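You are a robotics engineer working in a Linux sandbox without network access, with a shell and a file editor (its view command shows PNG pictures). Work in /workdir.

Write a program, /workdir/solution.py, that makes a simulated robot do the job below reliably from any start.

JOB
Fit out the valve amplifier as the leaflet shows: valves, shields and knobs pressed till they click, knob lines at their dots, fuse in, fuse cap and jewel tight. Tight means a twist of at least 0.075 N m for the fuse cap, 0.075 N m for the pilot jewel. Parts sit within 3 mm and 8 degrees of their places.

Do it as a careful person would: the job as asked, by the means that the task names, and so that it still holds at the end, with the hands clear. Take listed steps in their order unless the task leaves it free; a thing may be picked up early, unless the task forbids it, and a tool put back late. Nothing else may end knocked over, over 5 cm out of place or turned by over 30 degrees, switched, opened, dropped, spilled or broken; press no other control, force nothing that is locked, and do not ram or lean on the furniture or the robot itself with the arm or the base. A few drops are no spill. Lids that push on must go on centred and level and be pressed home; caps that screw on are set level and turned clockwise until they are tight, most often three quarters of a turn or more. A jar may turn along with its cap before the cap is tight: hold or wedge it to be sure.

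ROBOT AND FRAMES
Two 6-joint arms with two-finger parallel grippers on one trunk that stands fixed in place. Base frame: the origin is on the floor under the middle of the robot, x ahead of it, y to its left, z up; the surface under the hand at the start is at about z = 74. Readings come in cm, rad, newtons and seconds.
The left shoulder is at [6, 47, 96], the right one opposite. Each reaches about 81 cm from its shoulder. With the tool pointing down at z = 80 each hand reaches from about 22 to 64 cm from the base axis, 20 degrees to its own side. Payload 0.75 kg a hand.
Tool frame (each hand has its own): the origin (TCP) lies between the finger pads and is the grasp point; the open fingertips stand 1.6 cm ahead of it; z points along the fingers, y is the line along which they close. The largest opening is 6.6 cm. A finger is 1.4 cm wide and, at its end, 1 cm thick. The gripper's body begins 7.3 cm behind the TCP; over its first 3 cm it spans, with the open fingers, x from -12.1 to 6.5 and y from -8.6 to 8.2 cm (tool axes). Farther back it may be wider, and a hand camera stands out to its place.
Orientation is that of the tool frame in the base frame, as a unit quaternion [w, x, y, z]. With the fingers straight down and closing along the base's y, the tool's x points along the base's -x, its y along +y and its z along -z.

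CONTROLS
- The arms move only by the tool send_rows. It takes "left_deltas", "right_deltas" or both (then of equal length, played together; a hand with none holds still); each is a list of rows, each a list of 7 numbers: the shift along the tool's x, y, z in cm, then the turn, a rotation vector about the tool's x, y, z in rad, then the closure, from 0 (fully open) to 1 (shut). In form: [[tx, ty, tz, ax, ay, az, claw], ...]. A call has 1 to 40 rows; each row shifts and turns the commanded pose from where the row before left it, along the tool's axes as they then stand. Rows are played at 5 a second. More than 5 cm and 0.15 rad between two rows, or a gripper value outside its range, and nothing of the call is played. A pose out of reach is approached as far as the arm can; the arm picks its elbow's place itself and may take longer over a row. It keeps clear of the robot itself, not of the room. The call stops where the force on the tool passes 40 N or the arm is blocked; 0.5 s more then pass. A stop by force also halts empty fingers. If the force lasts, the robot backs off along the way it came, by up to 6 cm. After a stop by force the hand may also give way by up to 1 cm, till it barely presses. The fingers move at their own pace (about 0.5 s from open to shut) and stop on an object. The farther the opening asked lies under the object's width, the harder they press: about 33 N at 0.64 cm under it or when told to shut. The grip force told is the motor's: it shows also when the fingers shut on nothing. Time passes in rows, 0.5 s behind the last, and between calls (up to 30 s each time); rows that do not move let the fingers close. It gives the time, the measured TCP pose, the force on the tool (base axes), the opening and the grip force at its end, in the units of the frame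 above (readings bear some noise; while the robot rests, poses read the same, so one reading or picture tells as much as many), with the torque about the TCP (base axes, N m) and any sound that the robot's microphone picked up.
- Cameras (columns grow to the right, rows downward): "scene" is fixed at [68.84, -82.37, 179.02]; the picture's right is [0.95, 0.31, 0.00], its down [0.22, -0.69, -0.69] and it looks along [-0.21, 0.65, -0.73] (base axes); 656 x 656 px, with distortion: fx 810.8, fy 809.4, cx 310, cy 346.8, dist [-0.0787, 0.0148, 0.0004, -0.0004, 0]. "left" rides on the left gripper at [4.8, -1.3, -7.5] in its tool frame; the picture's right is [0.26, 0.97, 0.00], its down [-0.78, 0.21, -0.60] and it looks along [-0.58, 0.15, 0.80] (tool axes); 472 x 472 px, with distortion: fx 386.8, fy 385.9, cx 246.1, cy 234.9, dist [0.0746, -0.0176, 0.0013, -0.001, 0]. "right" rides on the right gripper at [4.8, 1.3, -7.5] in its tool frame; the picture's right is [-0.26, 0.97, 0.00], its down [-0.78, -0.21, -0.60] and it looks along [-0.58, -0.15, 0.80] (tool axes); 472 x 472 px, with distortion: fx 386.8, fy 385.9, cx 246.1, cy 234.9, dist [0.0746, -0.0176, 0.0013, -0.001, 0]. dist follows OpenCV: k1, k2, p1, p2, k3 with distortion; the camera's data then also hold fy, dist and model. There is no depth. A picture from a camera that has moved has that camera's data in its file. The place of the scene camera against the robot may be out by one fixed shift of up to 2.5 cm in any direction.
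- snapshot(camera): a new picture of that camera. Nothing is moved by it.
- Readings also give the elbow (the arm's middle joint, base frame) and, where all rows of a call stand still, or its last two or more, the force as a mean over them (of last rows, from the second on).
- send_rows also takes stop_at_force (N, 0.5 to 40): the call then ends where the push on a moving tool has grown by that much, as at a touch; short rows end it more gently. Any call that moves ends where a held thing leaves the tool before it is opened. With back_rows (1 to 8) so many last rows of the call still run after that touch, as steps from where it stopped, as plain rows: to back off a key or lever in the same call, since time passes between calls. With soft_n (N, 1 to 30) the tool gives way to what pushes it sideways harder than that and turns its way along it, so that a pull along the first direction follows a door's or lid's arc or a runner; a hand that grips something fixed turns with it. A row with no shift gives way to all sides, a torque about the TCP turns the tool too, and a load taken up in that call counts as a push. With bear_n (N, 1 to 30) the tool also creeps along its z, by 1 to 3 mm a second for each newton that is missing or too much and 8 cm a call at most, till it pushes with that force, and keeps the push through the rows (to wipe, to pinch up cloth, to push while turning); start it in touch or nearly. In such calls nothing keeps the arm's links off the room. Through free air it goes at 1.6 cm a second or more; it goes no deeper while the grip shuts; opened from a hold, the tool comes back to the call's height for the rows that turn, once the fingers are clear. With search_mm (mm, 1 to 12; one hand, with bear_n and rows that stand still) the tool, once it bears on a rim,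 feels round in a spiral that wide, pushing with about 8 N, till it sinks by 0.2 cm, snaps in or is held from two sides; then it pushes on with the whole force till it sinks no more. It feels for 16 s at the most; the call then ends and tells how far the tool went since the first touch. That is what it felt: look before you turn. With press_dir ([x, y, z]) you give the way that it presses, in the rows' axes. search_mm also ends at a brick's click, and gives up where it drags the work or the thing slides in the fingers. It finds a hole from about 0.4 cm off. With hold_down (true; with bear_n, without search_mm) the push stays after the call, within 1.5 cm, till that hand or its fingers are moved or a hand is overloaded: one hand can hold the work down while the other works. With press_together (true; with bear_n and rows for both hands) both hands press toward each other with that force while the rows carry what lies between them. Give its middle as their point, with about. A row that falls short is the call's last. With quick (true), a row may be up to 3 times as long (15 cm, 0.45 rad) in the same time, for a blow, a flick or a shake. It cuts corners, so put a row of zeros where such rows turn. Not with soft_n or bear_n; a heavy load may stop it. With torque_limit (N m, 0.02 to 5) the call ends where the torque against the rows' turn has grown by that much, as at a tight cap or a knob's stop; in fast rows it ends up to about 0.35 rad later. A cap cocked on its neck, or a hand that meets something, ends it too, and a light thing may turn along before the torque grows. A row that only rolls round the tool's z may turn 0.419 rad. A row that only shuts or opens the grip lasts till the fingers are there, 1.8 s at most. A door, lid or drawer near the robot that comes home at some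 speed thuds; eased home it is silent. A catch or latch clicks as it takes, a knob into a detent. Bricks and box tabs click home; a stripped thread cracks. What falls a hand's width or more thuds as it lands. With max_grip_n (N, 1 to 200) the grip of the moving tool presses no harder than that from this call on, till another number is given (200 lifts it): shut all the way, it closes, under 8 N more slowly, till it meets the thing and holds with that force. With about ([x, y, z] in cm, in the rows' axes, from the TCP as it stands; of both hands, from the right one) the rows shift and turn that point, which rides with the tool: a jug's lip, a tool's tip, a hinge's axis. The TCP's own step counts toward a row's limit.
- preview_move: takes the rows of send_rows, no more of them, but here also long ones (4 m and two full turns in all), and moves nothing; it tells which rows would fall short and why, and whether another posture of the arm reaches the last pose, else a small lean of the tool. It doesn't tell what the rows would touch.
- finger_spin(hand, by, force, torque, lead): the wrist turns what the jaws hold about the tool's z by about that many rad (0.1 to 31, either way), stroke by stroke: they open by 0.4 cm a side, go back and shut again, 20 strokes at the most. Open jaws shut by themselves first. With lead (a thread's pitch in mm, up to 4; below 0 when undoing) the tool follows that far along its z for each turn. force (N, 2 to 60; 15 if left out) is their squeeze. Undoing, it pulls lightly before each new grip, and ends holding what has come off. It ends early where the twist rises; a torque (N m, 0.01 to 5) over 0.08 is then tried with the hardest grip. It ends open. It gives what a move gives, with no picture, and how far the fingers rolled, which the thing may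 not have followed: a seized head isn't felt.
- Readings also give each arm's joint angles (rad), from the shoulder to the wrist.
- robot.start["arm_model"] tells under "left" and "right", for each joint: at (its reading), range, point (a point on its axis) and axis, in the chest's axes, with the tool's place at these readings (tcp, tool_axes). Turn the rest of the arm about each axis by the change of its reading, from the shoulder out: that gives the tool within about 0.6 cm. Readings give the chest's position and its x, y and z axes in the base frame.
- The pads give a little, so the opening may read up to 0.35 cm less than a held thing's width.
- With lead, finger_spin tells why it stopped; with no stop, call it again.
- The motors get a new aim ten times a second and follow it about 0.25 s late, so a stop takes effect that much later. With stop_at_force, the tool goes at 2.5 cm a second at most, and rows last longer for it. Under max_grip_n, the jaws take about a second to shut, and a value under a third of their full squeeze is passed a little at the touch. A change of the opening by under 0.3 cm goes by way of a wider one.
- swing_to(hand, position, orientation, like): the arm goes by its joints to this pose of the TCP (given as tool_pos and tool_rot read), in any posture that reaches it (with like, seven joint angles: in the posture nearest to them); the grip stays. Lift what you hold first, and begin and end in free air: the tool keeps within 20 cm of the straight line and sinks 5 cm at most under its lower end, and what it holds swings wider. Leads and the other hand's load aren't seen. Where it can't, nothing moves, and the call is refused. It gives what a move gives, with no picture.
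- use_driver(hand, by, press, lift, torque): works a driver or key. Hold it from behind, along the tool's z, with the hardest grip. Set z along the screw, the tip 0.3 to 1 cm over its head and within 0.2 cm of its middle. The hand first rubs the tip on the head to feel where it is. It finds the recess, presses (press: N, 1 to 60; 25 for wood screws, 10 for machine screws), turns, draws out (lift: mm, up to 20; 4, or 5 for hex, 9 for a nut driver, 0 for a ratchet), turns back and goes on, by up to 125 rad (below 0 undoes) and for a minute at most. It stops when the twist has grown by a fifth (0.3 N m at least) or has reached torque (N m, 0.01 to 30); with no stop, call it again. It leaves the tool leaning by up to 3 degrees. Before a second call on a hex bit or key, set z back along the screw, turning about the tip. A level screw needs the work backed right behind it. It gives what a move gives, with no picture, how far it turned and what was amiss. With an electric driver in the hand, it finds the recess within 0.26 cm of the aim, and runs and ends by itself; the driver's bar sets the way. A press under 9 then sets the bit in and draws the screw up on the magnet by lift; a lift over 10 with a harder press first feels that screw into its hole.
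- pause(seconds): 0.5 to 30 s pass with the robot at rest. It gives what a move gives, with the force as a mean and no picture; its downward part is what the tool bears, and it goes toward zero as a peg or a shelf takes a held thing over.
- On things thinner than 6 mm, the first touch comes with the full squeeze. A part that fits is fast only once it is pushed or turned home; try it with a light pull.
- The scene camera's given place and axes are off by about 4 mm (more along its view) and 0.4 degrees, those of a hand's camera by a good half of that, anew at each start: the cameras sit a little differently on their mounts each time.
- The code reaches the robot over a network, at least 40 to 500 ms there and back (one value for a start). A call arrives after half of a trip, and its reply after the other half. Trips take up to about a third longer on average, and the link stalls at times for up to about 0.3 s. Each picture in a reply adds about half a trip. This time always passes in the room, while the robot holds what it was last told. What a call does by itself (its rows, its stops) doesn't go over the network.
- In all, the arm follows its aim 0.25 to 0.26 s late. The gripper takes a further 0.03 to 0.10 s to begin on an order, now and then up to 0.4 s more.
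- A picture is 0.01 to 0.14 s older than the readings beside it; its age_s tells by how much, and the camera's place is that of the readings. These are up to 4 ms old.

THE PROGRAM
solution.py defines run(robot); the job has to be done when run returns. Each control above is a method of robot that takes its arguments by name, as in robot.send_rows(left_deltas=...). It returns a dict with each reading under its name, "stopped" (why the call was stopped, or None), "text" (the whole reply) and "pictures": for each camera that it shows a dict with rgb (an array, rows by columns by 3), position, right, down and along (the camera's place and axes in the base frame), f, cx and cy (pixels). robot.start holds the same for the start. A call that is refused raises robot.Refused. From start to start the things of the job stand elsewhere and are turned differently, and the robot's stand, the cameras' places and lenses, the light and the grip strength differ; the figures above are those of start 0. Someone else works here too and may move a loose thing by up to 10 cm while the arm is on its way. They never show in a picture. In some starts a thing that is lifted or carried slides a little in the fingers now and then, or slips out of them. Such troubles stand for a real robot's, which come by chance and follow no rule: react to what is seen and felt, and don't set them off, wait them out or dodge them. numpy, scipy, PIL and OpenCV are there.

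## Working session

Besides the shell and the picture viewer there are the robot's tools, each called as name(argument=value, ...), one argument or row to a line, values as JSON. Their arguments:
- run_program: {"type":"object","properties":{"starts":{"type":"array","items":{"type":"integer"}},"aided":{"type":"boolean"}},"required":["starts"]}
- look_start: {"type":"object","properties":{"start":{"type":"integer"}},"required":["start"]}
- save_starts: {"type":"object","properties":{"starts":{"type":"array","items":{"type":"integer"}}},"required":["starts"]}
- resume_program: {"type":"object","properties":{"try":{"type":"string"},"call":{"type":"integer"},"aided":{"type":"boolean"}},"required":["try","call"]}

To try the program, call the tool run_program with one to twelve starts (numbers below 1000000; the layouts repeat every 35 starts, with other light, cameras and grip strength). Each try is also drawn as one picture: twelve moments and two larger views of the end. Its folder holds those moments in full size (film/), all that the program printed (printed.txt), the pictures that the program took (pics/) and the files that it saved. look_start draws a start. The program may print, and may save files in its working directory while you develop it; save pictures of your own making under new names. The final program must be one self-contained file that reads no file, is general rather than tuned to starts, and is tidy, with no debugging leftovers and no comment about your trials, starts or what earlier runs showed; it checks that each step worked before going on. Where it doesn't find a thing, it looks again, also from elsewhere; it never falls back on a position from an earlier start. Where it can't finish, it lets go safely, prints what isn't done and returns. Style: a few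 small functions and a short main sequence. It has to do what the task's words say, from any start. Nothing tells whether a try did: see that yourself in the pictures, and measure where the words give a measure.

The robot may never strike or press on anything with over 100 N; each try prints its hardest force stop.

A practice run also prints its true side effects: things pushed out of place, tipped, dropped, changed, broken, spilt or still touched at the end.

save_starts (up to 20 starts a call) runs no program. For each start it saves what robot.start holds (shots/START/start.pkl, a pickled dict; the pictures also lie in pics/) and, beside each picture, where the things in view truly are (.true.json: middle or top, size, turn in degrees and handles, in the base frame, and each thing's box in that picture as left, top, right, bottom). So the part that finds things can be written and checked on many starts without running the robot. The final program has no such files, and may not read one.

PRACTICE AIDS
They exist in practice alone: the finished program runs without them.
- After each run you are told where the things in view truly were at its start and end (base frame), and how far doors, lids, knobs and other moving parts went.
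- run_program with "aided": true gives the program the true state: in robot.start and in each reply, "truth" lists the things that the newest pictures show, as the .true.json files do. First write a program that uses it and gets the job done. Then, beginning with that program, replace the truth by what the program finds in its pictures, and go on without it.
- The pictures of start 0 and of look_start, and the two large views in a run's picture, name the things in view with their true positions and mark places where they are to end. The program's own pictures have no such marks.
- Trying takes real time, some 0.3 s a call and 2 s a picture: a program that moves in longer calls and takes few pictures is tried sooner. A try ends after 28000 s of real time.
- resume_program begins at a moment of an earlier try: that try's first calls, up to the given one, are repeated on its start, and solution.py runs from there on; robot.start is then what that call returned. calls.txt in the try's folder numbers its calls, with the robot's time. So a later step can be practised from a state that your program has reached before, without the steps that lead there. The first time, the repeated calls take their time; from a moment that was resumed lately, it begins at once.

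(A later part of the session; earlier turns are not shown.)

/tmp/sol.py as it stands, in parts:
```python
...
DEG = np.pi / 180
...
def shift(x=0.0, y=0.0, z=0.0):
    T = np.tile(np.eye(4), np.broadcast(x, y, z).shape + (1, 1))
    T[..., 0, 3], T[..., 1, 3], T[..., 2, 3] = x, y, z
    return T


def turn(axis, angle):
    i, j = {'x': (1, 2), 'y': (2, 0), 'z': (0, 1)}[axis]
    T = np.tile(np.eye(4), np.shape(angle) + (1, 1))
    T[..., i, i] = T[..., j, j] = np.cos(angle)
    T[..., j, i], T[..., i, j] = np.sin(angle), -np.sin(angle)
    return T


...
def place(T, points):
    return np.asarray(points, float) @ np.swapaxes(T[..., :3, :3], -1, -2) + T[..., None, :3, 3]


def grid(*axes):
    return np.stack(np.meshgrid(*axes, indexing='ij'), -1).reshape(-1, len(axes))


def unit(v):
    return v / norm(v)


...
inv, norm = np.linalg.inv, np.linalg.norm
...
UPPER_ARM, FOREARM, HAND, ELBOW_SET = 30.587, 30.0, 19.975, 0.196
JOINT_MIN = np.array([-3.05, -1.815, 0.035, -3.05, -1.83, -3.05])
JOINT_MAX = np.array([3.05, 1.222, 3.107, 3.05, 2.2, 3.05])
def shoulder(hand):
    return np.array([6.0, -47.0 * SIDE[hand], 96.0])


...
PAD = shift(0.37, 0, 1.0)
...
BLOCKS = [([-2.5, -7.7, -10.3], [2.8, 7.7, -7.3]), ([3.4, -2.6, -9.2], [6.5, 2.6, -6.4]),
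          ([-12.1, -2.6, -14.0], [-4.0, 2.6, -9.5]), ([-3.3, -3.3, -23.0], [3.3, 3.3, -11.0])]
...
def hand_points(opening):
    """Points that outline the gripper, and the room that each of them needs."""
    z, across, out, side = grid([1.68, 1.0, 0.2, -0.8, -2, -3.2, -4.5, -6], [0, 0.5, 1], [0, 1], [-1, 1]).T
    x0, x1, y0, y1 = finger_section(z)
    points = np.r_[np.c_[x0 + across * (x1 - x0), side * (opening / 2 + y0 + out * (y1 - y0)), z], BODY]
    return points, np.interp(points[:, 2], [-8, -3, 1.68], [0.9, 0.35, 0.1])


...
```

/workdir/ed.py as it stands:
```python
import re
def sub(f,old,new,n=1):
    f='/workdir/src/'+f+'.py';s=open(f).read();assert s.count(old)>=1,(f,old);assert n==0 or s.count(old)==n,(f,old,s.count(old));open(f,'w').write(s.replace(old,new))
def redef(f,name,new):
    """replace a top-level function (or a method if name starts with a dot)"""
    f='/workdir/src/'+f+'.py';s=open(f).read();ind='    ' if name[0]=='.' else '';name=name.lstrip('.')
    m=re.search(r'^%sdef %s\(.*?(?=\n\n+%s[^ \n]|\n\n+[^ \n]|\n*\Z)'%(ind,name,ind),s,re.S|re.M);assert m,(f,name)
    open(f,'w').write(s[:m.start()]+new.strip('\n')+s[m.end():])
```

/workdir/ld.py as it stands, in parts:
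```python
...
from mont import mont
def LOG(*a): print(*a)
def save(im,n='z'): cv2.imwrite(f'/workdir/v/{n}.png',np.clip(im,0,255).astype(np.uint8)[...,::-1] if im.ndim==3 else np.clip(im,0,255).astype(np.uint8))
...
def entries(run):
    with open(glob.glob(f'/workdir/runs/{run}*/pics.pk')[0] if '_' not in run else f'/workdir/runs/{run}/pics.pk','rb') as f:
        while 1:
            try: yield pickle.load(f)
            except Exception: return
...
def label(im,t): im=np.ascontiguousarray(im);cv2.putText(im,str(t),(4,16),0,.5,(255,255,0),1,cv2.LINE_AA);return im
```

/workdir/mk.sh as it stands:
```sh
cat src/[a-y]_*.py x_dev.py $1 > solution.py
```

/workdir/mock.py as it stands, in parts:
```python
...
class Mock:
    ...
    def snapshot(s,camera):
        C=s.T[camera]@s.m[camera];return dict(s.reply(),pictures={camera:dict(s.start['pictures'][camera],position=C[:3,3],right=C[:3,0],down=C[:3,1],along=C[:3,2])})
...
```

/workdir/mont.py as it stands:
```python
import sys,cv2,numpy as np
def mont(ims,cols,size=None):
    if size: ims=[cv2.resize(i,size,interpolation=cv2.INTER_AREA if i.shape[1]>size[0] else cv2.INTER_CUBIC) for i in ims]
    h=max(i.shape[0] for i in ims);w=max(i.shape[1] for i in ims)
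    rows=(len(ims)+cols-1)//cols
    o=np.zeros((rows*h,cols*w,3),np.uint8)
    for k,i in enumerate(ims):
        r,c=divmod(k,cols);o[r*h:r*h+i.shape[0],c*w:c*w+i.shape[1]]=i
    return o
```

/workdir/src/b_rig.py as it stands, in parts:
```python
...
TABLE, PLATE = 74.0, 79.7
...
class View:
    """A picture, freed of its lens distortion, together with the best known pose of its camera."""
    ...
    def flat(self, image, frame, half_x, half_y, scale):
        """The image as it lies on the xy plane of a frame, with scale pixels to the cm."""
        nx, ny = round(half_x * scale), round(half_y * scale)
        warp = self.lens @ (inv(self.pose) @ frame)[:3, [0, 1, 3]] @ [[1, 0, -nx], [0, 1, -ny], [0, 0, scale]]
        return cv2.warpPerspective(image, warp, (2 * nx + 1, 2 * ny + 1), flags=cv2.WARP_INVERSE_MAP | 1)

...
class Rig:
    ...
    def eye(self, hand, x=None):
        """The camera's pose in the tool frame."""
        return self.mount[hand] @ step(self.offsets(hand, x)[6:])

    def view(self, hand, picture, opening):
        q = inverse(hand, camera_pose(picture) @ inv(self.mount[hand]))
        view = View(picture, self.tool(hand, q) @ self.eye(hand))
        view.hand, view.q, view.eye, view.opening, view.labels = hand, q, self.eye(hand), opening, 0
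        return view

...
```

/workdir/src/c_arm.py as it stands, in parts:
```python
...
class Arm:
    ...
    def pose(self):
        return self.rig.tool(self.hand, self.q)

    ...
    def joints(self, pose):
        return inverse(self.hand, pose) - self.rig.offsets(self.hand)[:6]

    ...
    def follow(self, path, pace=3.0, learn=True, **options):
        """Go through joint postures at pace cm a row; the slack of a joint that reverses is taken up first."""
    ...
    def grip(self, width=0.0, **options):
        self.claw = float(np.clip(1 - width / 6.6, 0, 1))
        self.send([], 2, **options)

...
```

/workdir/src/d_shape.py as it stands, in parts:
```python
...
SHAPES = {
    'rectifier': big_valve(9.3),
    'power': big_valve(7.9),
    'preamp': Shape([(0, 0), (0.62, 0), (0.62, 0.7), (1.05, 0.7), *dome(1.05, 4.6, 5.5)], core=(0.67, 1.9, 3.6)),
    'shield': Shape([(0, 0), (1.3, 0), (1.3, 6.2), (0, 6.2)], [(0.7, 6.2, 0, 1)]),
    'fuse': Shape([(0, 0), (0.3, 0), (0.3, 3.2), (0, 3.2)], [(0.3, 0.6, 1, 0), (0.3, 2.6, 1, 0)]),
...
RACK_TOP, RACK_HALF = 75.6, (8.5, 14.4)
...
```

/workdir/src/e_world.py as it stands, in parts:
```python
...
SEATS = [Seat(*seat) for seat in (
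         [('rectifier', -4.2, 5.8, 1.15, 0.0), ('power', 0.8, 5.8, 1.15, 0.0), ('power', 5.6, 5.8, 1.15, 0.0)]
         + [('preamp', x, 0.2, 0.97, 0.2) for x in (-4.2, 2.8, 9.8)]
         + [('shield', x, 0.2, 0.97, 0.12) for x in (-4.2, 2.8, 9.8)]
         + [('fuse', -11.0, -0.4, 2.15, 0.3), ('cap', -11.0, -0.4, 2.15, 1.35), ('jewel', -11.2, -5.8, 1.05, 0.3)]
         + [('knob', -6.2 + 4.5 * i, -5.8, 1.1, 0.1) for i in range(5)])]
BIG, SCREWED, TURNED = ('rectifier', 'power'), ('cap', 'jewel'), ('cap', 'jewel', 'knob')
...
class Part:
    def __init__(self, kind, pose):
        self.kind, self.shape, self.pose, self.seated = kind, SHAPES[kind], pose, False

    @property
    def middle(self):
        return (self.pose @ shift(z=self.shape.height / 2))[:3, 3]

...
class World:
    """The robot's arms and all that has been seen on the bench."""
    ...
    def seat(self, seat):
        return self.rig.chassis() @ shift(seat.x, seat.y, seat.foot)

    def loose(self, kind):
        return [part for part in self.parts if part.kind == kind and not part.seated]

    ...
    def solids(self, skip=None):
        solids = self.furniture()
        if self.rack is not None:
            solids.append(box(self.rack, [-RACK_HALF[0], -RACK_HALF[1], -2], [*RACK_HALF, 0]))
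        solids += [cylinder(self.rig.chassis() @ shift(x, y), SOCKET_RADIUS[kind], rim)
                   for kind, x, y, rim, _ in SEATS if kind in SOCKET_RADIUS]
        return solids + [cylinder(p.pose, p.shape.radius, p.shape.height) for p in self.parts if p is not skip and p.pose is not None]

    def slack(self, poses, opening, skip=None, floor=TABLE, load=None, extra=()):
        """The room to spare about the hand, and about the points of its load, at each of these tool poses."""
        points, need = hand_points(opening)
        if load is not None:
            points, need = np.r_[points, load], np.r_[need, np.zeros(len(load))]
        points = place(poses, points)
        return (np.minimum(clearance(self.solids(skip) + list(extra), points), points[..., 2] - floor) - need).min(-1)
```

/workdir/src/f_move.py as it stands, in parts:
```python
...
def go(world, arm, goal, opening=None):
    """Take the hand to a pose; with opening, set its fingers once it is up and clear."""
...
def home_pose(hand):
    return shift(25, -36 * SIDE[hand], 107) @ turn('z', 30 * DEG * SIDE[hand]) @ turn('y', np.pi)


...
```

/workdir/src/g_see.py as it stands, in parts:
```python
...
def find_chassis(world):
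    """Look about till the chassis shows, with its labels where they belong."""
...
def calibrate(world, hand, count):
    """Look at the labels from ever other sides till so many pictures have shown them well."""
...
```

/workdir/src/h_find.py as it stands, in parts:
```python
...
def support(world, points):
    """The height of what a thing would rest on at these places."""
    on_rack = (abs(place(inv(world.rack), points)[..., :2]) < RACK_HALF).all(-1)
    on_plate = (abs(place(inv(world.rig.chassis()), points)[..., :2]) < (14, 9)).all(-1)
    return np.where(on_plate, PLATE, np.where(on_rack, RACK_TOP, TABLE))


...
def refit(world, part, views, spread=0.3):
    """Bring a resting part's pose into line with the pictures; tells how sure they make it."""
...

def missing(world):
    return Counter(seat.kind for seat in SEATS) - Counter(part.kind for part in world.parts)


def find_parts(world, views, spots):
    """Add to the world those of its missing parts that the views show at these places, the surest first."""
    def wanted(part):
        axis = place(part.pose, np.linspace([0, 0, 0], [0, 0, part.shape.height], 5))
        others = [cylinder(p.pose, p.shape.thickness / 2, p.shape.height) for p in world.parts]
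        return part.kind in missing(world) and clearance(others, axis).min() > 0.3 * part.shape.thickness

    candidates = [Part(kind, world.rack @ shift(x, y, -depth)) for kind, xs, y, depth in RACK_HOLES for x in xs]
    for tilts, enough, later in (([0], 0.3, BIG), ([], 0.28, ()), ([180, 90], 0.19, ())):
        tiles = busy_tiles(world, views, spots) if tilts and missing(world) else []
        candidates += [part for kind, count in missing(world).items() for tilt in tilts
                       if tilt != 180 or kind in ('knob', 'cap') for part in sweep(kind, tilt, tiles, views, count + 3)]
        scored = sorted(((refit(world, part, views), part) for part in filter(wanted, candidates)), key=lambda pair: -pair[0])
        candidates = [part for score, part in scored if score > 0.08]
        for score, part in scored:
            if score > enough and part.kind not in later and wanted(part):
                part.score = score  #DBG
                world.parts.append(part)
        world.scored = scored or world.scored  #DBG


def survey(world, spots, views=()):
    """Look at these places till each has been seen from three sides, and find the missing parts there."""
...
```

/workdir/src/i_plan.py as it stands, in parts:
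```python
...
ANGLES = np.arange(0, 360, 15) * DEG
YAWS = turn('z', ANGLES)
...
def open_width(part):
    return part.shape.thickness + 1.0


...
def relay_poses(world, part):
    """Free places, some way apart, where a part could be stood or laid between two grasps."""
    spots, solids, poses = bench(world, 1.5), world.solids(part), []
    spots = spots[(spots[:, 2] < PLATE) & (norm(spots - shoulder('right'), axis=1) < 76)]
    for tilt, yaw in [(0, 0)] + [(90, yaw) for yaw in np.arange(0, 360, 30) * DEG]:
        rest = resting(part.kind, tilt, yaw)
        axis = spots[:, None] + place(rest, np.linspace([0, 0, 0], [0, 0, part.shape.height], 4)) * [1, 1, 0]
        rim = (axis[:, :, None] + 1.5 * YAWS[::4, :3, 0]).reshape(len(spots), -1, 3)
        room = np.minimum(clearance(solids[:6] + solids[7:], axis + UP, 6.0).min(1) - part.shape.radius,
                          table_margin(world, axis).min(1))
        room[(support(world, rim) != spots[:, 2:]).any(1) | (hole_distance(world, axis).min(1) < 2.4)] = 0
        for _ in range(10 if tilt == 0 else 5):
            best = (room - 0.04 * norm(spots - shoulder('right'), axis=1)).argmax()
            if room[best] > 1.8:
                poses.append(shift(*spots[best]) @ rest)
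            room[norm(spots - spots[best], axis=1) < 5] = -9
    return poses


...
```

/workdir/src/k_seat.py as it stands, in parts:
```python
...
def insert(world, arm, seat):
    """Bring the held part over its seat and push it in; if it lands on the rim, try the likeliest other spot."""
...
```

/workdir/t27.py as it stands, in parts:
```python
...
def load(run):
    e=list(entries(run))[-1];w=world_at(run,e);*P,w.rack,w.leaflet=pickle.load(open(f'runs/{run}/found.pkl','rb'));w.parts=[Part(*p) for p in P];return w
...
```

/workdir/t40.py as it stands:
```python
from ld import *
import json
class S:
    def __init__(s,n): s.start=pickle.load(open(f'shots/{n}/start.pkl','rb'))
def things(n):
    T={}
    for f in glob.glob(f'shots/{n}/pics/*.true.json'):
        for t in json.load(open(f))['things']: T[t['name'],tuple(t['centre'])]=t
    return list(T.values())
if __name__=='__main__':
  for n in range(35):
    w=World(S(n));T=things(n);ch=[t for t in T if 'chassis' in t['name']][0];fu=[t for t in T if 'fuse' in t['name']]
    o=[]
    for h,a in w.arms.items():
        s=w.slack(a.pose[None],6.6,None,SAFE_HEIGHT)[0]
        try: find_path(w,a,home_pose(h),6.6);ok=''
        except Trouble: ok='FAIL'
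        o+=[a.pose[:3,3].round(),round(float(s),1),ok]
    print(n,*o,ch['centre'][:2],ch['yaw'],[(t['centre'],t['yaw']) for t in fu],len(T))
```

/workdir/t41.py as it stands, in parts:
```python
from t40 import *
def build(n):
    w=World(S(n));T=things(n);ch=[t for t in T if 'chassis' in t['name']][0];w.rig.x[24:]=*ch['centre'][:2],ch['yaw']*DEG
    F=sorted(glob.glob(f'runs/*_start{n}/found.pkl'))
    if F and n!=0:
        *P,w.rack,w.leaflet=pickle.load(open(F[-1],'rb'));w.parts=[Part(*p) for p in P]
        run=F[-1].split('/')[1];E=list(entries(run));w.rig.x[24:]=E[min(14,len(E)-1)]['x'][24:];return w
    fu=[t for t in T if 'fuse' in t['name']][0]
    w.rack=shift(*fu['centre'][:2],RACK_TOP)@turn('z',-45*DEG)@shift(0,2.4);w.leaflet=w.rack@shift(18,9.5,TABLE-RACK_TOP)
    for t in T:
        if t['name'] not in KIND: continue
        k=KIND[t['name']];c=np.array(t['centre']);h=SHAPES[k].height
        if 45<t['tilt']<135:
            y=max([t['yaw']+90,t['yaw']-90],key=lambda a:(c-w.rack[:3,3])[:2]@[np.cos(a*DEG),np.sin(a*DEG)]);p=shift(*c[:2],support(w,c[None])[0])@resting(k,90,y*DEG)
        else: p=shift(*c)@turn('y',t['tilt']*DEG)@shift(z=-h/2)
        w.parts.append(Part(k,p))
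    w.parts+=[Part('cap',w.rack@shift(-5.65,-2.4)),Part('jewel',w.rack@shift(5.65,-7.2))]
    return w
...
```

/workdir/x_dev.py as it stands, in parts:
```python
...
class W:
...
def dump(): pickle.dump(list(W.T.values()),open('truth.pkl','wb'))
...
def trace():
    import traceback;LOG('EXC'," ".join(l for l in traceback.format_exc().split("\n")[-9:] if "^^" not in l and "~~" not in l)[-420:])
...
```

View /workdir/v/z.png

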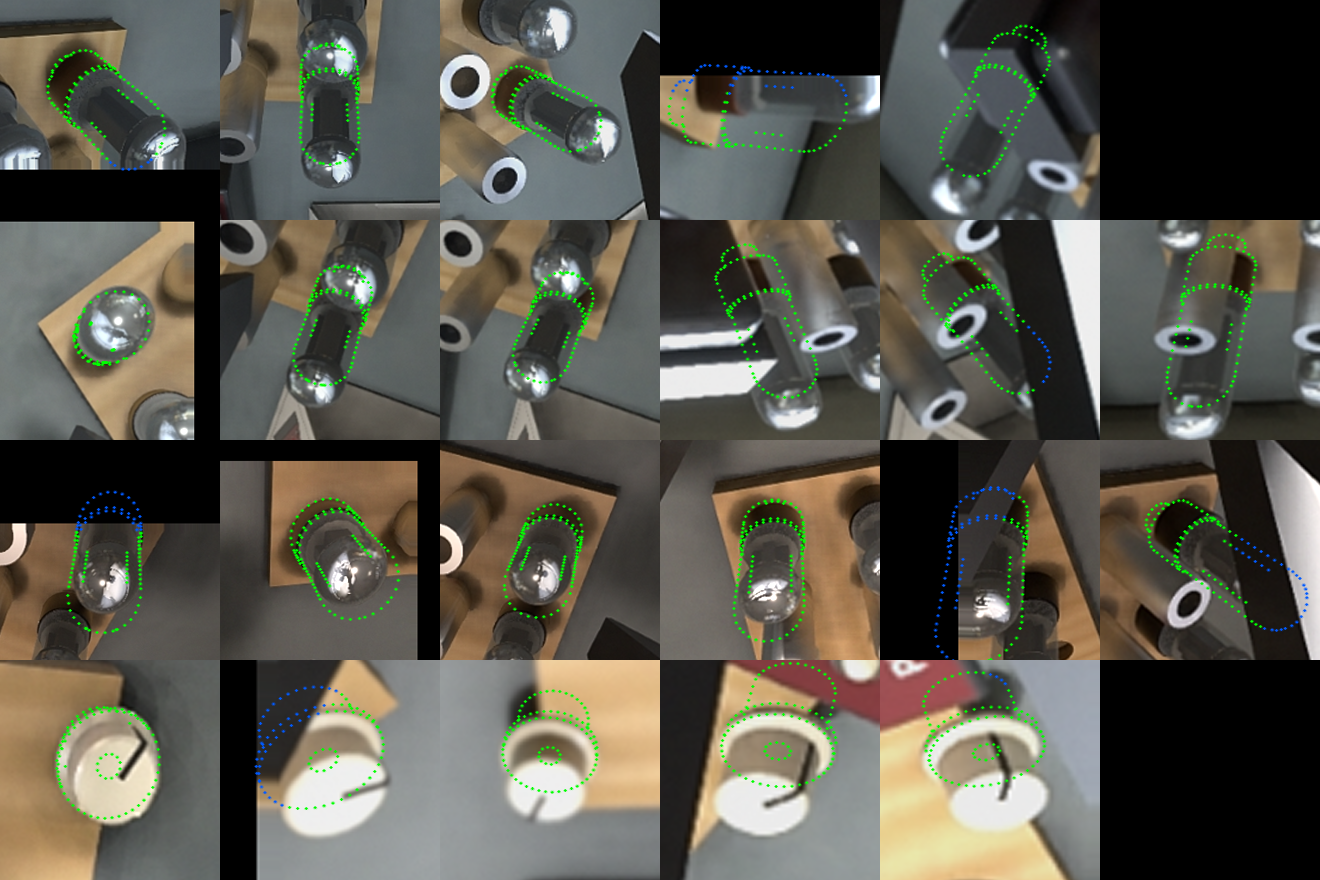

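```bash
cd /workdir && export OMP_NUM_THREADS=1 && python - <<'E'
from ed import *
redef('h_find','missing','''
def missing(world):
    """How many parts of each kind are still to be found; a big valve may turn out to be of either kind."""
    counts = Counter(seat.kind for seat in SEATS)
    counts.subtract(part.kind for part in world.parts)
    counts['rectifier'] = counts['power'] = counts['rectifier'] + counts['power']
    return +counts


def sort_valves(world, views):
    """Tell the rectifier, with its taller glass and browner base, from the power valves."""
    valves = [part for part in world.parts if part.kind in BIG and not part.seated]
    leads, poses = [], []
    for part in valves:
        scores, found = [], part.pose
        for kind in BIG:
            part.kind, part.pose = kind, found
            scores.append(refit(world, part, views))
            poses.append(part.pose)
        leads.append(scores[0] - scores[1])
    LOG('leads', np.round(leads, 2))  #DBG
    for i, part in enumerate(valves):
        choice = int(len(valves) < 3 or i != np.argmax(leads))
        part.kind, part.pose = BIG[choice], poses[2 * i + choice]
''')
sub('e_world',"""        self.kind, self.shape, self.pose, self.seated = kind, SHAPES[kind], pose, False
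""","""        self.kind, self.pose, self.seated = kind, pose, False

    @property
    def shape(self):
        return SHAPES[self.kind]
""")
sub('h_find',"[..., :2]) < RACK_HALF).all(-1)","[..., :2]) < np.add(RACK_HALF, 0.6)).all(-1)")
sub('i_plan',"1.5 * YAWS[::4, :3, 0]","2.0 * YAWS[::4, :3, 0]")
sub('h_find',"""        world.scored = scored or world.scored  #DBG
""","""        world.scored = scored or world.scored  #DBG
    if not set(BIG) & set(missing(world)):
        sort_valves(world, views)
""")
E
sed -i 's/^def LOG(\*a): print(\*a)/def LOG(*a): print(*a,end=" ")/' ld.py
(python t34.py 0 '03[34]_*' '023_*' > /tmp/a.txt 2>&1 &  python t34.py 1 '03[34]_*' '023_*' > /tmp/b.txt 2>&1; wait); cat /tmp/a.txt /tmp/b.txt | sed 's/FALSE.*//; s/cap [0-9.]*?//; s/jew [0-9.]*?//' | cut -c1-220
```

```text
Still running in the background as job /tmp/bash_jobs.1000/cd54291ff8c7 (pid 7407).
```

```bash
cat /tmp/bash_jobs.1000/cd54291ff8c7/stdout | cut -c1-190; cat /tmp/bash_jobs.1000/cd54291ff8c7/stderr
```

```text
leads [-0.22 -0.25  0.18] 023_start14 48s {} pow 0.34(-0.05), pow 0.32(0.04), recL 0.27(0.30) 
leads [ 0.09 -0.21 -0.2 ] 023_start20 51s {} rec 0.30(0.16), powL 0.36(-0.01), powL 0.32(-0.01) 
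leads [ 0.17 -0.2  -0.2 ] 023_start27 50s {} rec 0.42(0.22), powL 0.33(0.03), pow 0.27(-0.02), knoL 0.27 
leads [ 0.2  -0.22 -0.21] 023_start4 40s {} rec 0.40(0.22), pow 0.38(-0.04), powL 0.35(-0.00) 
leads [-0.19 -0.21  0.17] 033_start10 40s {} pow 0.49(0.09), pow 0.43(0.08), recL 0.44(0.32) 
leads [-0.2   0.19 -0.2 ] 033_start13 20s {} pow 0.39(0.08), rec 0.32(0.22), pow 0.31(-0.04) 
leads [ 0.18 -0.2  -0.22] 033_start17 64s {} rec 0.37(0.26), pow 0.36(0.04), powL 0.34(0.04) 
leads [-0.13  0.18 -0.23] 033_start19 56s {} pow 0.38(0.11), rec 0.33(0.33), powL 0.39(0.00), pre 0.25 
leads [-0.18 -0.21  0.19] 033_start5 44s {} pow 0.43(0.10), pow 0.36(-0.01), recL 0.39(0.34) 
leads [-0.19  0.16 -0.24] 033_start8 19s {} pow 0.43(0.09), rec 0.40(0.23), pow 0.35(-0.03) 
leads [ 0.16 -0.24 -0.2 ] 034_start0 30s {} rec 0.45(0.17), pow 0.40(-0.05), pow 0.32(-0.05), kno 0.26 
leads [0.03 0.   0.17] 034_start22 33s {} pow 0.35(0.16), pow 0.31(0.15), rec 0.31(0.26), pre 0.24 
leads [-0.17 -0.21  0.18] 034_start25 37s {} pow 0.40(0.10), pow 0.39(0.09), rec 0.32(0.28), pre 0.21 
leads [-0.22 -0.2   0.18] 034_start28 74s {} pow 0.40(0.07), pow 0.30(-0.05), rec 0.26(0.25), pre 0.25, shi 0.24 
leads [-0.22 -0.23  0.17] 034_start30 18s {} pow 0.49(0.07), pow 0.45(0.07), rec 0.36(0.18) 
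leads [-0.24  0.19 -0.21] 034_start32 28s {} pow 0.45(0.08), rec 0.37(0.26), pow 0.30(-0.02) 
leads [-0.23 -0.24  0.16] 023_start16 41s {} pow 0.46(0.07), powL 0.37(0.01), recL 0.31(0.32) 
leads [-0.2   0.16 -0.24] 023_start23 54s {} pow 0.41(0.09), rec 0.40(0.20), powL 0.41(0.01), pre 0.27 
leads [-0.23  0.08 -0.26] 023_start34 49s {} pow 0.37(-0.05), rec 0.32(0.15), powL 0.42(0.00) 
leads [-0.17 -0.22  0.2 ] 023_start7 41s {} pow 0.47(0.10), pow 0.38(-0.02), recL 0.42(0.37) 
leads [-0.17 -0.2   0.18] 033_start12 39s {} pow 0.47(0.10), pow 0.38(-0.03), recL 0.39(0.33) 
leads [-0.18  0.15 -0.19] 033_start15 84s {} pow 0.30(-0.02), recL 0.28(0.33), pow 0.27(-0.02), shi 0.27, , shi 0.25, shi 0.25, kno 0.25, pre 0.23 
leads [-0.23  0.18 -0.19] 033_start18 80s {} pow 0.34(0.06), rec 0.31(0.22), pow 0.28(0.06), kno 0.27, kno 0.26, pre 0.25, kno 0.24, kno 0.23 
leads [-0.24 -0.22  0.17] 033_start3 21s {} pow 0.47(0.04), pow 0.42(0.04), rec 0.36(0.22) 
leads [ 0.06 -0.22 -0.21] 033_start6 18s {} rec 0.40(0.15), pow 0.40(0.03), pow 0.36(-0.07) 
leads [-0.23  0.01 -0.23] 033_start9 20s {} pow 0.46(0.06), rec 0.38(0.12), pow 0.36(-0.07) 
leads [ 0.23 -0.22 -0.23] 034_start21 30s {} rec 0.50(0.22), pow 0.37(-0.03), pow 0.36(-0.06) 
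leads [ 0.16 -0.18 -0.18] 034_start24 74s {'preamp': 1} rec 0.34(0.28), shi 0.27, pow 0.26(0.00), pre 0.25, pow 0.24(0.01) 
leads [-0.22  0.2  -0.25] 034_start26 16s {} pow 0.41(0.07), rec 0.40(0.21), pow 0.40(0.06) 
leads [-0.21  0.18 -0.19] 034_start29 55s {} powL 0.34(0.06), pre 0.26, rec 0.26(0.22), pow 0.26(-0.00), pre 0.22 
leads [-0.21 -0.22  0.17] 034_start31 44s {} pow 0.37(-0.00), powL 0.40(-0.00), recL 0.30(0.30) 
leads [-0.15 -0.2   0.17] 034_start33 26s {} pow 0.37(0.12), pow 0.36(0.08), rec 0.31(0.23) 
```

```bash
cd /workdir && export OMP_NUM_THREADS=1 && cat > t46.py <<'E'
from t40 import *
L={}
for n in range(35):
    F=sorted(glob.glob(f'runs/*_start{n}/found.pkl'))[-1];*P,rack,leaf=pickle.load(open(F,'rb'));run=F.split('/')[1];E=list(entries(run))
    L[n]=P,rack,leaf,E[min(14,len(E)-1)]['x'][24:],run
    if len(P)<17: print(n,len(P))
pickle.dump(L,open('layouts.pkl','wb'))
E
python t46.py; python - <<'E'
s=open('/workdir/t41.py').read()
a=s.index('def build');b=s.index('logs=[]')
s=s[:a]+'''LAY=pickle.load(open('layouts.pkl','rb'))
def build(n):
    w=World(S(n));P,w.rack,w.leaflet,w.rig.x[24:],_=LAY[n];w.parts=[Part(*p) for p in P];return w
'''+s[b:]
open('/workdir/t41.py','w').write(s)
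E
cat > pt.sh <<'E'
export OMP_NUM_THREADS=1; (python t41.py "${1:-list(range(35))}[::2]" ${2:-12} > /tmp/a.txt 2>&1 &  python t41.py "${1:-list(range(35))}[1::2]" ${2:-12} > /tmp/b.txt 2>&1; wait); sort -n /tmp/a.txt /tmp/b.txt | grep -v 's $'
E
python - <<'E'
import sys;sys.path.insert(0,'/workdir')
from ed import *
redef('f_move','strain','''
def strain(q):
    """How awkward postures are; infinite where the arm can't take them."""
    bend, margin = q[..., 2] - ELBOW_SET, np.minimum(q - JOINT_MIN, JOINT_MAX - q).min(-1)
    cost = (0.3 * q[..., 3] ** 2 + 0.04 * q[..., 5] ** 2 + 4 * np.maximum(0.6 - bend, 0)
            + 3 * np.maximum(0.45 - q[..., 4], 0) + 20 * np.maximum(0.12 - margin, 0))
    return np.where((bend > 0.22) & (margin > 0.03) & (q[..., 4] > 0.14) & (abs(q[..., 3]) < 1.9), cost, np.inf)
''')
E
sh pt.sh
```

```text
24 16
1 26s FAIL:16knoL[ -5. -16.]
5 32s FAIL:0recL[ 8. 22.]
7 23s FAIL:0recL[ 9. 21.]
8 19s FAIL:2pow[ 8. 26.]
9 36s 2pow 12.1 l0/5.2>r60/6.1
10 40s 0recL 12.5 l-105/4.6L>l-90/4.6L>l52/7.3
11 30s FAIL:2pow[10. 26.] | FAIL:16knoI[ -4. -18.]
12 27s FAIL:0recL[ 6. 21.]
14 22s FAIL:0recL[ 6. 22.] | 13knoL 12.6 r-90/1.1L>r-45/1.1 | 15knoL 15.4 l112/1.1L>r-45/1.1 | FAIL:16knoI[ 12. -13.]
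15 38s FAIL:0recL[16. 14.]
16 29s FAIL:0recL[10. 22.] | 2powL 12.7 l-90/4.3L>l52/5.2>r38/6.1
17 35s 2powL 13.4 l128/5.2L>r-52/6.1 | FAIL:5pre[14.  8.] | 16knoL 14.1 l-90/1.1L>r-45/1.1
20 13s FAIL:0rec[13. 10.] | FAIL:2powL[ 2. 21.] | FAIL:16knoI[  5. -19.]
21 29s FAIL:16knoL[ -5. -17.]
23 35s 2powL 14.8 l128/4.3L>r68/6.1 | 16knoL 13.8 l105/1.1L>r-45/1.1
24 21s FAIL:2pow[ 8. 18.] | NONEpreamp | FAIL:16kno[-0. -7.]
25 21s FAIL:16knoI[  7. -18.]
27 17s 15knoL 13.0 r-82/1.1L>r-45/1.1 | FAIL:16knoI[  1. -19.]
28 18s FAIL:0rec[14. 22.] | FAIL:16knoI[-12. -15.]
29 30s FAIL:0rec[11. 14.] | FAIL:1powL[-3. 22.] | FAIL:2pow[-9. 18.]
31 21s FAIL:0recL[ 9. 22.] | 2powL 12.1 l-105/4.3L>r60/6.1
32 29s 14knoL 15.7 r-60/1.1L>r-45/1.1
33 30s FAIL:16knoL[-10. -14.]
34 29s FAIL:2pow[10. 26.] | 14knoL 12.3 r-90/1.1L>r-45/1.1
```

```bash
cd /workdir && export OMP_NUM_THREADS=1 && cat > t47.py <<'E'
from t41 import *
CASES=[(5,0,(8,22)),(7,0,(9,21)),(8,2,(8,26)),(11,2,(10,26)),(12,0,(6,21)),(14,0,(6,22)),(15,0,(16,14)),(16,0,(10,22)),(17,5,(14,8)),(20,0,(13,10)),(20,2,(2,21)),(24,2,(8,18)),(28,0,(14,22)),(29,0,(11,14)),(29,1,(-3,22)),(29,2,(-9,18)),(31,0,(9,22)),(34,2,(10,26)),(4,8,(15,7))]
def case(n,i,at):
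    w=build(n);c=place(w.rack,[(*at,0)])[0];part=min(w.parts,key=lambda p:norm((p.middle-c)[:2]))
    for seat in SEATS[:i]:
        p=[p for p in w.loose(seat.kind) if p is not part]
        if p: p[0].pose,p[0].seated=w.seat(seat),True
    return w,part
def top(w,part,tool=None,op=4):
    im=np.full((330,330,3),255,np.uint8);R=inv(w.rack);px=lambda P:np.int32(place(R,P)[:,:2]*[5,-5]+[130,190])
    for into,half,rd in w.solids():
        F=inv(into)
        P=grid([-1,1],[-1,1],[-1,1])*half if not rd else np.array([[half[0]*np.cos(a),half[0]*np.sin(a),s*half[2]] for a in ANGLES for s in (-1,1)])
        cv2.polylines(im,[cv2.convexHull(px(place(F,P)))],True,(0,0,0),1)
    cv2.circle(im,tuple(map(int,px(part.middle[None])[0])),4,(255,0,0),-1)
    for h,col in (('left',(0,150,0)),('right',(0,0,255))):
        d=unit((shoulder(h)-part.middle)*[1,1,0]);cv2.polylines(im,[px(np.array([part.middle,part.middle+d*25]))],False,col,1)
    if tool is not None:
        for u in px(place(tool,hand_points(op)[0])): cv2.circle(im,tuple(map(int,u)),1,(255,120,0),-1)
    return im
if __name__=='__main__':
    ims=[]
    for n,i,at in CASES:
        w,part=case(n,i,at);H=part.shape.height
        hs=np.arange(2.2 if part.lying else 3,H-1.2,.8)
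        h,sl,mis,yaw=grid(hs,np.arange(-180,180,7.5)*DEG,np.array([0,-20,20,-40,40] if part.lying else [0])*DEG,np.arange(0,360,7.5)*DEG).T
        P=part.pose@shift(z=h);M=shift(*P[:,:3,3].T);tools=M@turn('z',mis)@inv(M)@P@turn('z',yaw)@inv(PAD@turn('y',sl-np.pi))
        ok=tools[:,2,2]<-.08;o=[];best=None
        for hand,arm in w.arms.items():
            able=ok.copy();able[able]=strain(arm.joints(tools[able]))<np.inf;T=tools[able];op=open_width(part)
            pts,need=hand_points(op);fl=(T[:,2,:3]@pts.T+T[:,2,3:]-TABLE-need).min(-1);T=T[fl>-.3];idx=np.flatnonzero(able)[fl>-.3]
            if not len(T): o.append(hand[0]+' unreach');continue
            keep=w.parts;w.parts=[p for p in keep if p.seated];s0=w.slack(T,op);w.parts=keep;s1=w.slack(T,op,part)
            for m in sorted(set(abs(mis))):
                k=abs(mis[idx])==m
                if k.any():
                    b=np.flatnonzero(k)[s1[k].argmax()];o.append('%s m%d %.1f/%.1f(h%.1f t%d)'%(hand[0],m/DEG,s0[k].max(),s1[b],h[idx[b]],np.arccos(-T[b,2,2])/DEG))
                    if best is None or s1[b]>best[0]+.15: best=s1[b],T[b]
        print(n,part.kind[:3],'L'*part.lying,*o,flush=True);ims.append(label(255-top(w,part,best and best[1]),'%d %s'%(n,part.kind)))
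    while len(ims)%5: ims.append(ims[0]*0)
    save(np.vstack([np.hstack(ims[i:i+5]) for i in range(0,len(ims),5)]))
E
sed -i "s/'L'\*part.lying/'L'*int(part.lying)/" t47.py; time python t47.py
```

```text
5 rec L l m0 0.3/0.3(h2.2 t15) l m20 0.7/0.2(h2.2 t21) l m40 0.7/0.4(h7.8 t45) r unreach
7 rec L l m20 -0.2/-1.7(h3.0 t49) l m40 0.0/-0.8(h4.6 t46) r unreach
8 pow  l m0 1.4/1.4(h6.2 t59) r unreach
11 pow  l m0 1.5/1.5(h5.4 t59) r unreach
12 rec L l m0 -0.2/-0.2(h2.2 t29) l m20 0.0/-0.2(h3.8 t29) l m40 0.3/-0.3(h3.0 t31) r unreach
14 rec L l m0 -0.3/-0.3(h2.2 t23) l m20 -0.1/-0.3(h2.2 t23) l m40 0.4/-0.4(h7.8 t45) r unreach
15 rec L l m0 0.5/0.3(h2.2 t16) l m20 0.5/0.0(h3.8 t23) l m40 0.5/-0.3(h3.8 t39) r unreach
16 rec L l m0 0.7/-0.5(h5.4 t45) l m20 0.8/0.4(h4.6 t38) l m40 0.7/0.2(h4.6 t33) r unreach
17 pre  l m0 2.1/-0.0(h3.8 t29) r m0 -3.7/-3.7(h3.8 t59)
20 rec  l m0 -0.3/-1.8(h7.8 t59) r m0 0.2/0.2(h7.8 t45)
20 pow L l m0 -0.2/-0.2(h2.2 t23) l m20 0.0/-0.1(h2.2 t39) l m40 0.5/0.5(h3.8 t37) r unreach
24 pow  l m0 2.1/2.1(h6.2 t37) r unreach
28 rec  l m0 1.0/0.8(h7.8 t67) r unreach
29 rec  l m0 2.1/2.1(h7.0 t22) r unreach
29 pow L l m0 0.8/0.4(h2.2 t10) l m20 0.8/0.6(h2.2 t10) l m40 0.8/0.5(h2.2 t7) r unreach
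29 pow  l m0 2.1/2.1(h3.0 t7) r unreach
31 rec L l m0 0.5/0.5(h3.0 t37) l m20 0.6/0.5(h3.0 t37) l m40 0.6/0.5(h2.2 t29) r unreach
34 pow  l m0 1.5/1.4(h5.4 t59) r unreach
4 shi  l m0 0.4/0.4(h4.6 t59) r m0 -3.2/-3.2(h4.6 t52)
real	0m8.307s
user	0m7.038s
sys	0m1.238s
```

View /workdir/v/z.png

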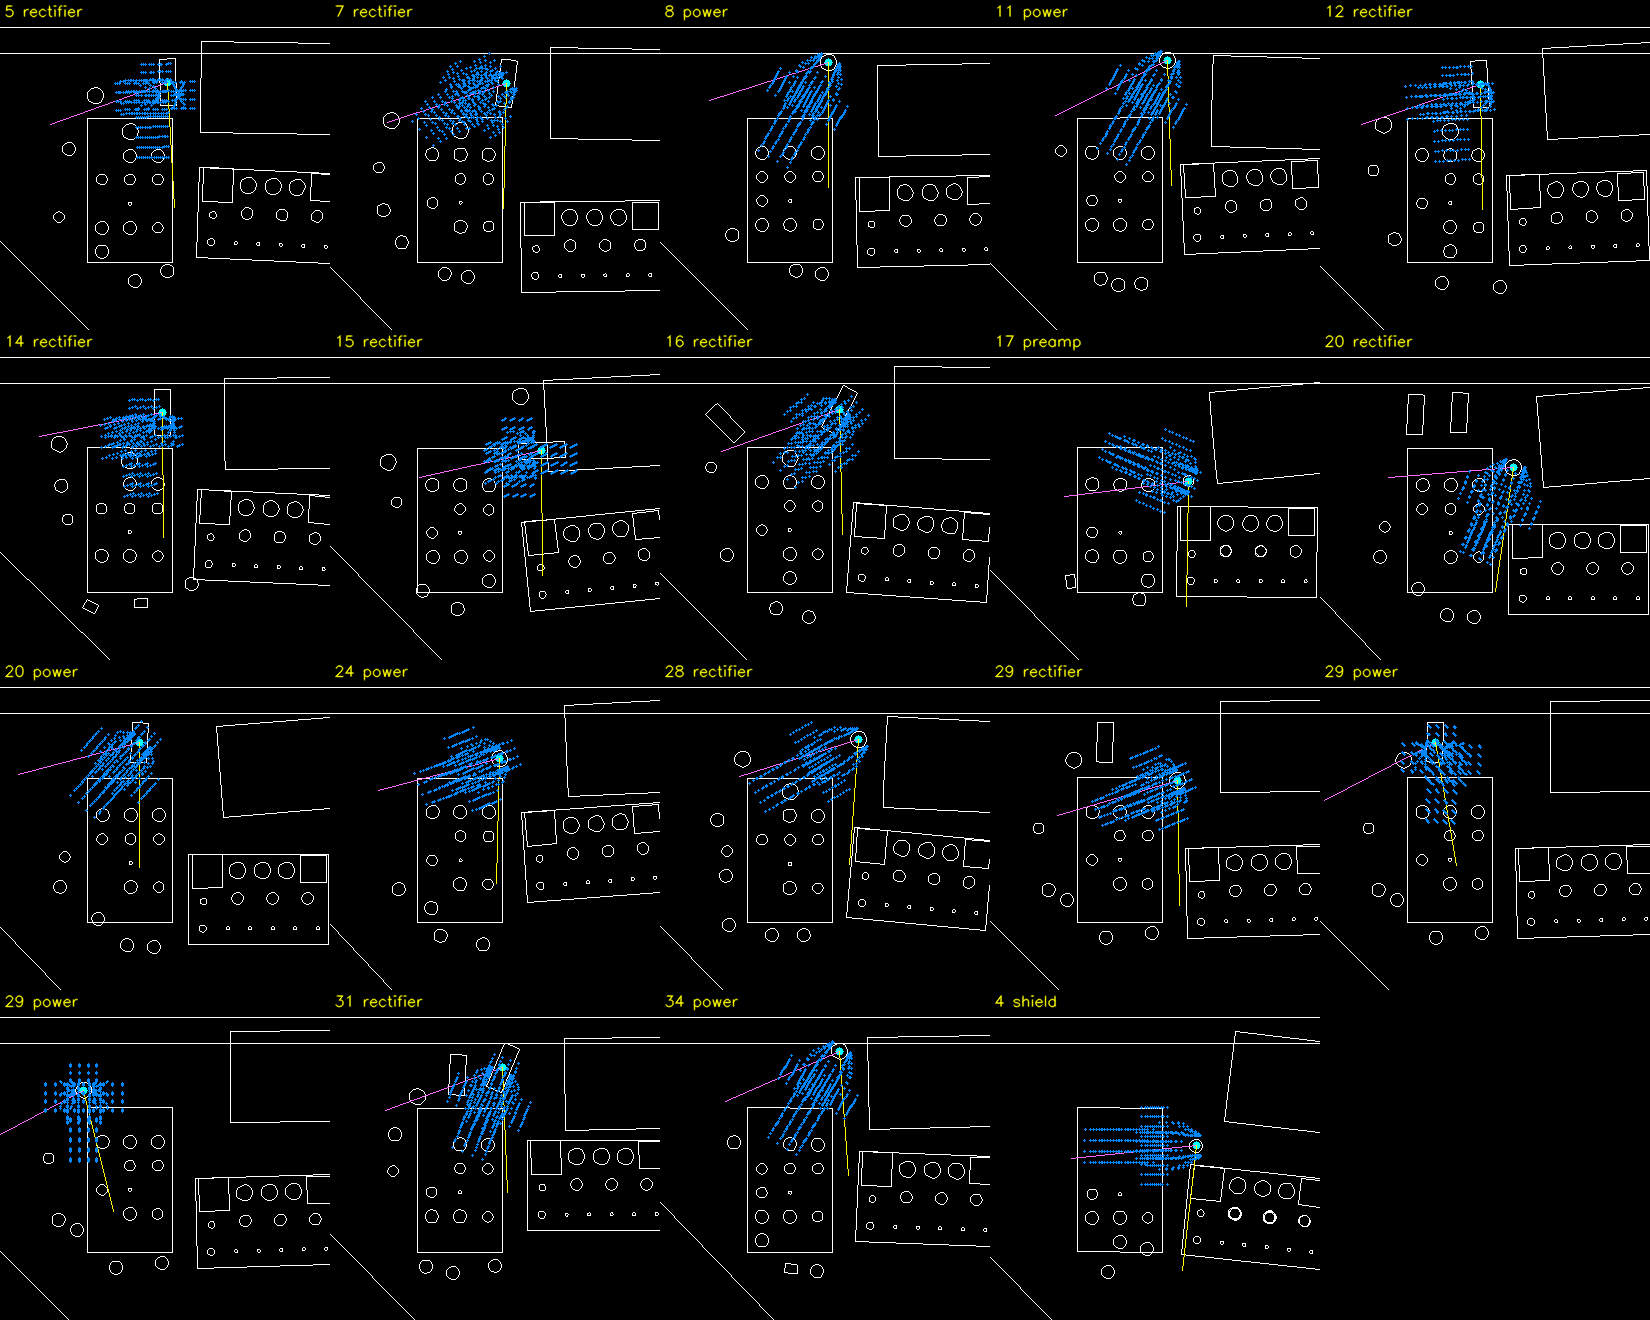

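```bash
cd /workdir && export OMP_NUM_THREADS=1 && cat > e18.py <<'E'
def run(robot):
    robot=W(robot);W.world=world=World(robot)
    try:
        find_chassis(world);calibrate(world,'right',5);calibrate(world,'left',4)
        L,R=world.arms['left'],world.arms['right'];out=[]
        for a in (L,R): go(world,a,home_pose(a.hand))
        # the right hand poses, the left one looks from the left
        cam=shift(40,14,104)@turn('z',0)@np.array([[-1,0,0,0],[0,0,-1,0],[0,-1,0,0],[0,0,0,1.]])
        best=None
        for roll in np.arange(0,360,10)*DEG:
          for pitch in (0,-10,-20,-30):
            for pan in (0,15,30):
              c=shift(38,-14,102)@turn('z',pan*DEG)@turn('x',-pitch*DEG)@shift(0,30,0)@np.array([[-1,0,0,0],[0,0,-1,0],[0,-1,0,0],[0,0,0,1.]])@turn('z',roll)
              T=c@inv(world.rig.eye('left'));s=strain(L.joints(T))+abs(pitch)*.03
              if best is None or s<best[0]: best=s,T
        LOG(best)
        L.follow([L.joints(best[1])],3)
        for yaw,op in ((0,6.6),(0,3),(90,6.6),(90,3),(90,0),(-90,3),(180-10,3),(45,3)):
            R.follow([R.joints(shift(38,-14,96)@turn('z',(yaw+(0 if yaw<150 else 0))*DEG)@turn('y',np.pi))],3);R.grip(op)
            p=robot.snapshot(camera='left')['pictures']['left'];v=world.rig.view('left',p,6.6)
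            out.append((p,v.pose,R.pose,R.opening))
        pickle.dump(out,open('grip.pkl','wb'))
    except Exception: trace()
E
sh mk.sh e18.py
```

```text
(no output)
```

run_program(
  starts=[1],
  aided=true,
)

```text
start 1: the program ran to its end; ended at 116 s after 51 calls; force stops 0; side effects: none; picture: runs/035_start1/film.png
truly, at the start (base frame, cm): amplifier chassis middle [56.4, -23.4, 79.7], turned -48.0 degrees; glass fuse middle [39.6, -3.1, 76.0], turned -45.0 degrees; rectifier valve middle [59.9, 8.2, 78.6], turned -65.0 degrees; power valve middle [41.8, 23.2, 77.9], turned 86.0 degrees; power valve middle [49.8, 7.1, 78.4], turned -45.0 degrees; preamp valve middle [39.0, 4.2, 77.6], turned -45.0 degrees; valve shield middle [36.6, 15.6, 77.1], turned -166.0 degrees; preamp valve middle [43.0, 0.3, 77.6], turned -45.0 degrees; valve shield middle [46.4, 3.7, 78.7], turned -45.0 degrees; preamp valve middle [47.0, -3.7, 77.6], turned -45.0 degrees; valve shield middle [50.3, -0.3, 78.7], turned -45.0 degrees; pointer knob middle [26.4, -9.4, 75.0], turned 122.0 degrees; pointer knob middle [32.8, -9.9, 76.4], turned -45.0 degrees; pointer knob middle [36.8, -13.9, 76.4], turned -45.0 degrees; pointer knob middle [32.2, -2.5, 76.4], turned -45.0 degrees; pointer knob middle [36.2, -6.5, 76.4], turned -45.0 degrees
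truly, at the end (base frame, cm): amplifier chassis middle [56.4, -23.4, 79.7], turned -48.0 degrees; glass fuse middle [39.6, -3.1, 76.0], turned -45.0 degrees; rectifier valve middle [59.9, 8.2, 78.6], turned -65.0 degrees; power valve middle [41.8, 23.2, 77.9], turned 86.0 degrees; power valve middle [49.8, 7.1, 78.4], turned -45.0 degrees; preamp valve middle [39.0, 4.2, 77.6], turned -45.0 degrees; valve shield middle [36.6, 15.6, 77.1], turned -166.0 degrees; preamp valve middle [43.0, 0.3, 77.6], turned -45.0 degrees; valve shield middle [46.4, 3.7, 78.7], turned -45.0 degrees; preamp valve middle [47.0, -3.7, 77.6], turned -45.0 degrees; valve shield middle [50.3, -0.3, 78.7], turned -45.0 degrees; pointer knob middle [26.4, -9.4, 75.0], turned 122.0 degrees; pointer knob middle [32.8, -9.9, 76.4], turned -45.0 degrees; pointer knob middle [36.8, -13.9, 76.4], turned -45.0 degrees; pointer knob middle [32.2, -2.5, 76.4], turned -45.0 degrees; pointer knob middle [36.2, -6.5, 76.4], turned -45.0 degrees
```

```bash
cd /workdir && export OMP_NUM_THREADS=1 && cat > t48.py <<'E'
from ld import *
ims=[]
for p,pose,T,op in pickle.load(open('runs/035_start1/grip.pkl','rb')):
    v=View(p,pose);F=T.copy()
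    # upright rectified view in the vertical plane through the tool axis facing the camera
    d=unit((pose[:3,3]-T[:3,3])*[1,1,0]);ax=np.argmax(abs(d@T[:3,:2]));F=np.eye(4);F[:3,2]=T[:3,ax]*np.sign(d@T[:3,ax]);F[:3,1]=T[:3,2];F[:3,0]=np.cross(F[:3,1],F[:3,2]);F[:3,3]=place(T,[[0,0,-8]])[0]
    g=np.uint8(255*(v.rgb/255.)**.55);im=np.ascontiguousarray(v.flat(g,F,13.5,11.5,15))
    def px(P):
        P=place(inv(F),P);e=place(inv(F),[pose[:3,3]])[0];P=e+(P-e)*(e[2]/(e[2]-P[:,2:]));return np.int32(P[:,:2]*15+[13.5*15,11.5*15])
    for b in BLOCKS: cv2.polylines(im,[cv2.convexHull(px(place(T,grid(*zip(*b)))))],True,(0,255,0),1)
    for u in px(place(T,hand_points(op)[0][:96])): cv2.circle(im,tuple(map(int,u)),1,(255,60,0),-1)
    ims.append(label(im,op))
save(np.vstack([np.hstack(ims[i:i+4]) for i in range(0,len(ims),4)]))
E
python t48.py; tail -2 runs/035_start1/log.txt | cut -c1-200
```

```text
       [ -0.66,   0.18,  -0.73, 105.16],
       [  0.  ,   0.  ,   0.  ,   1.  ]]))
```

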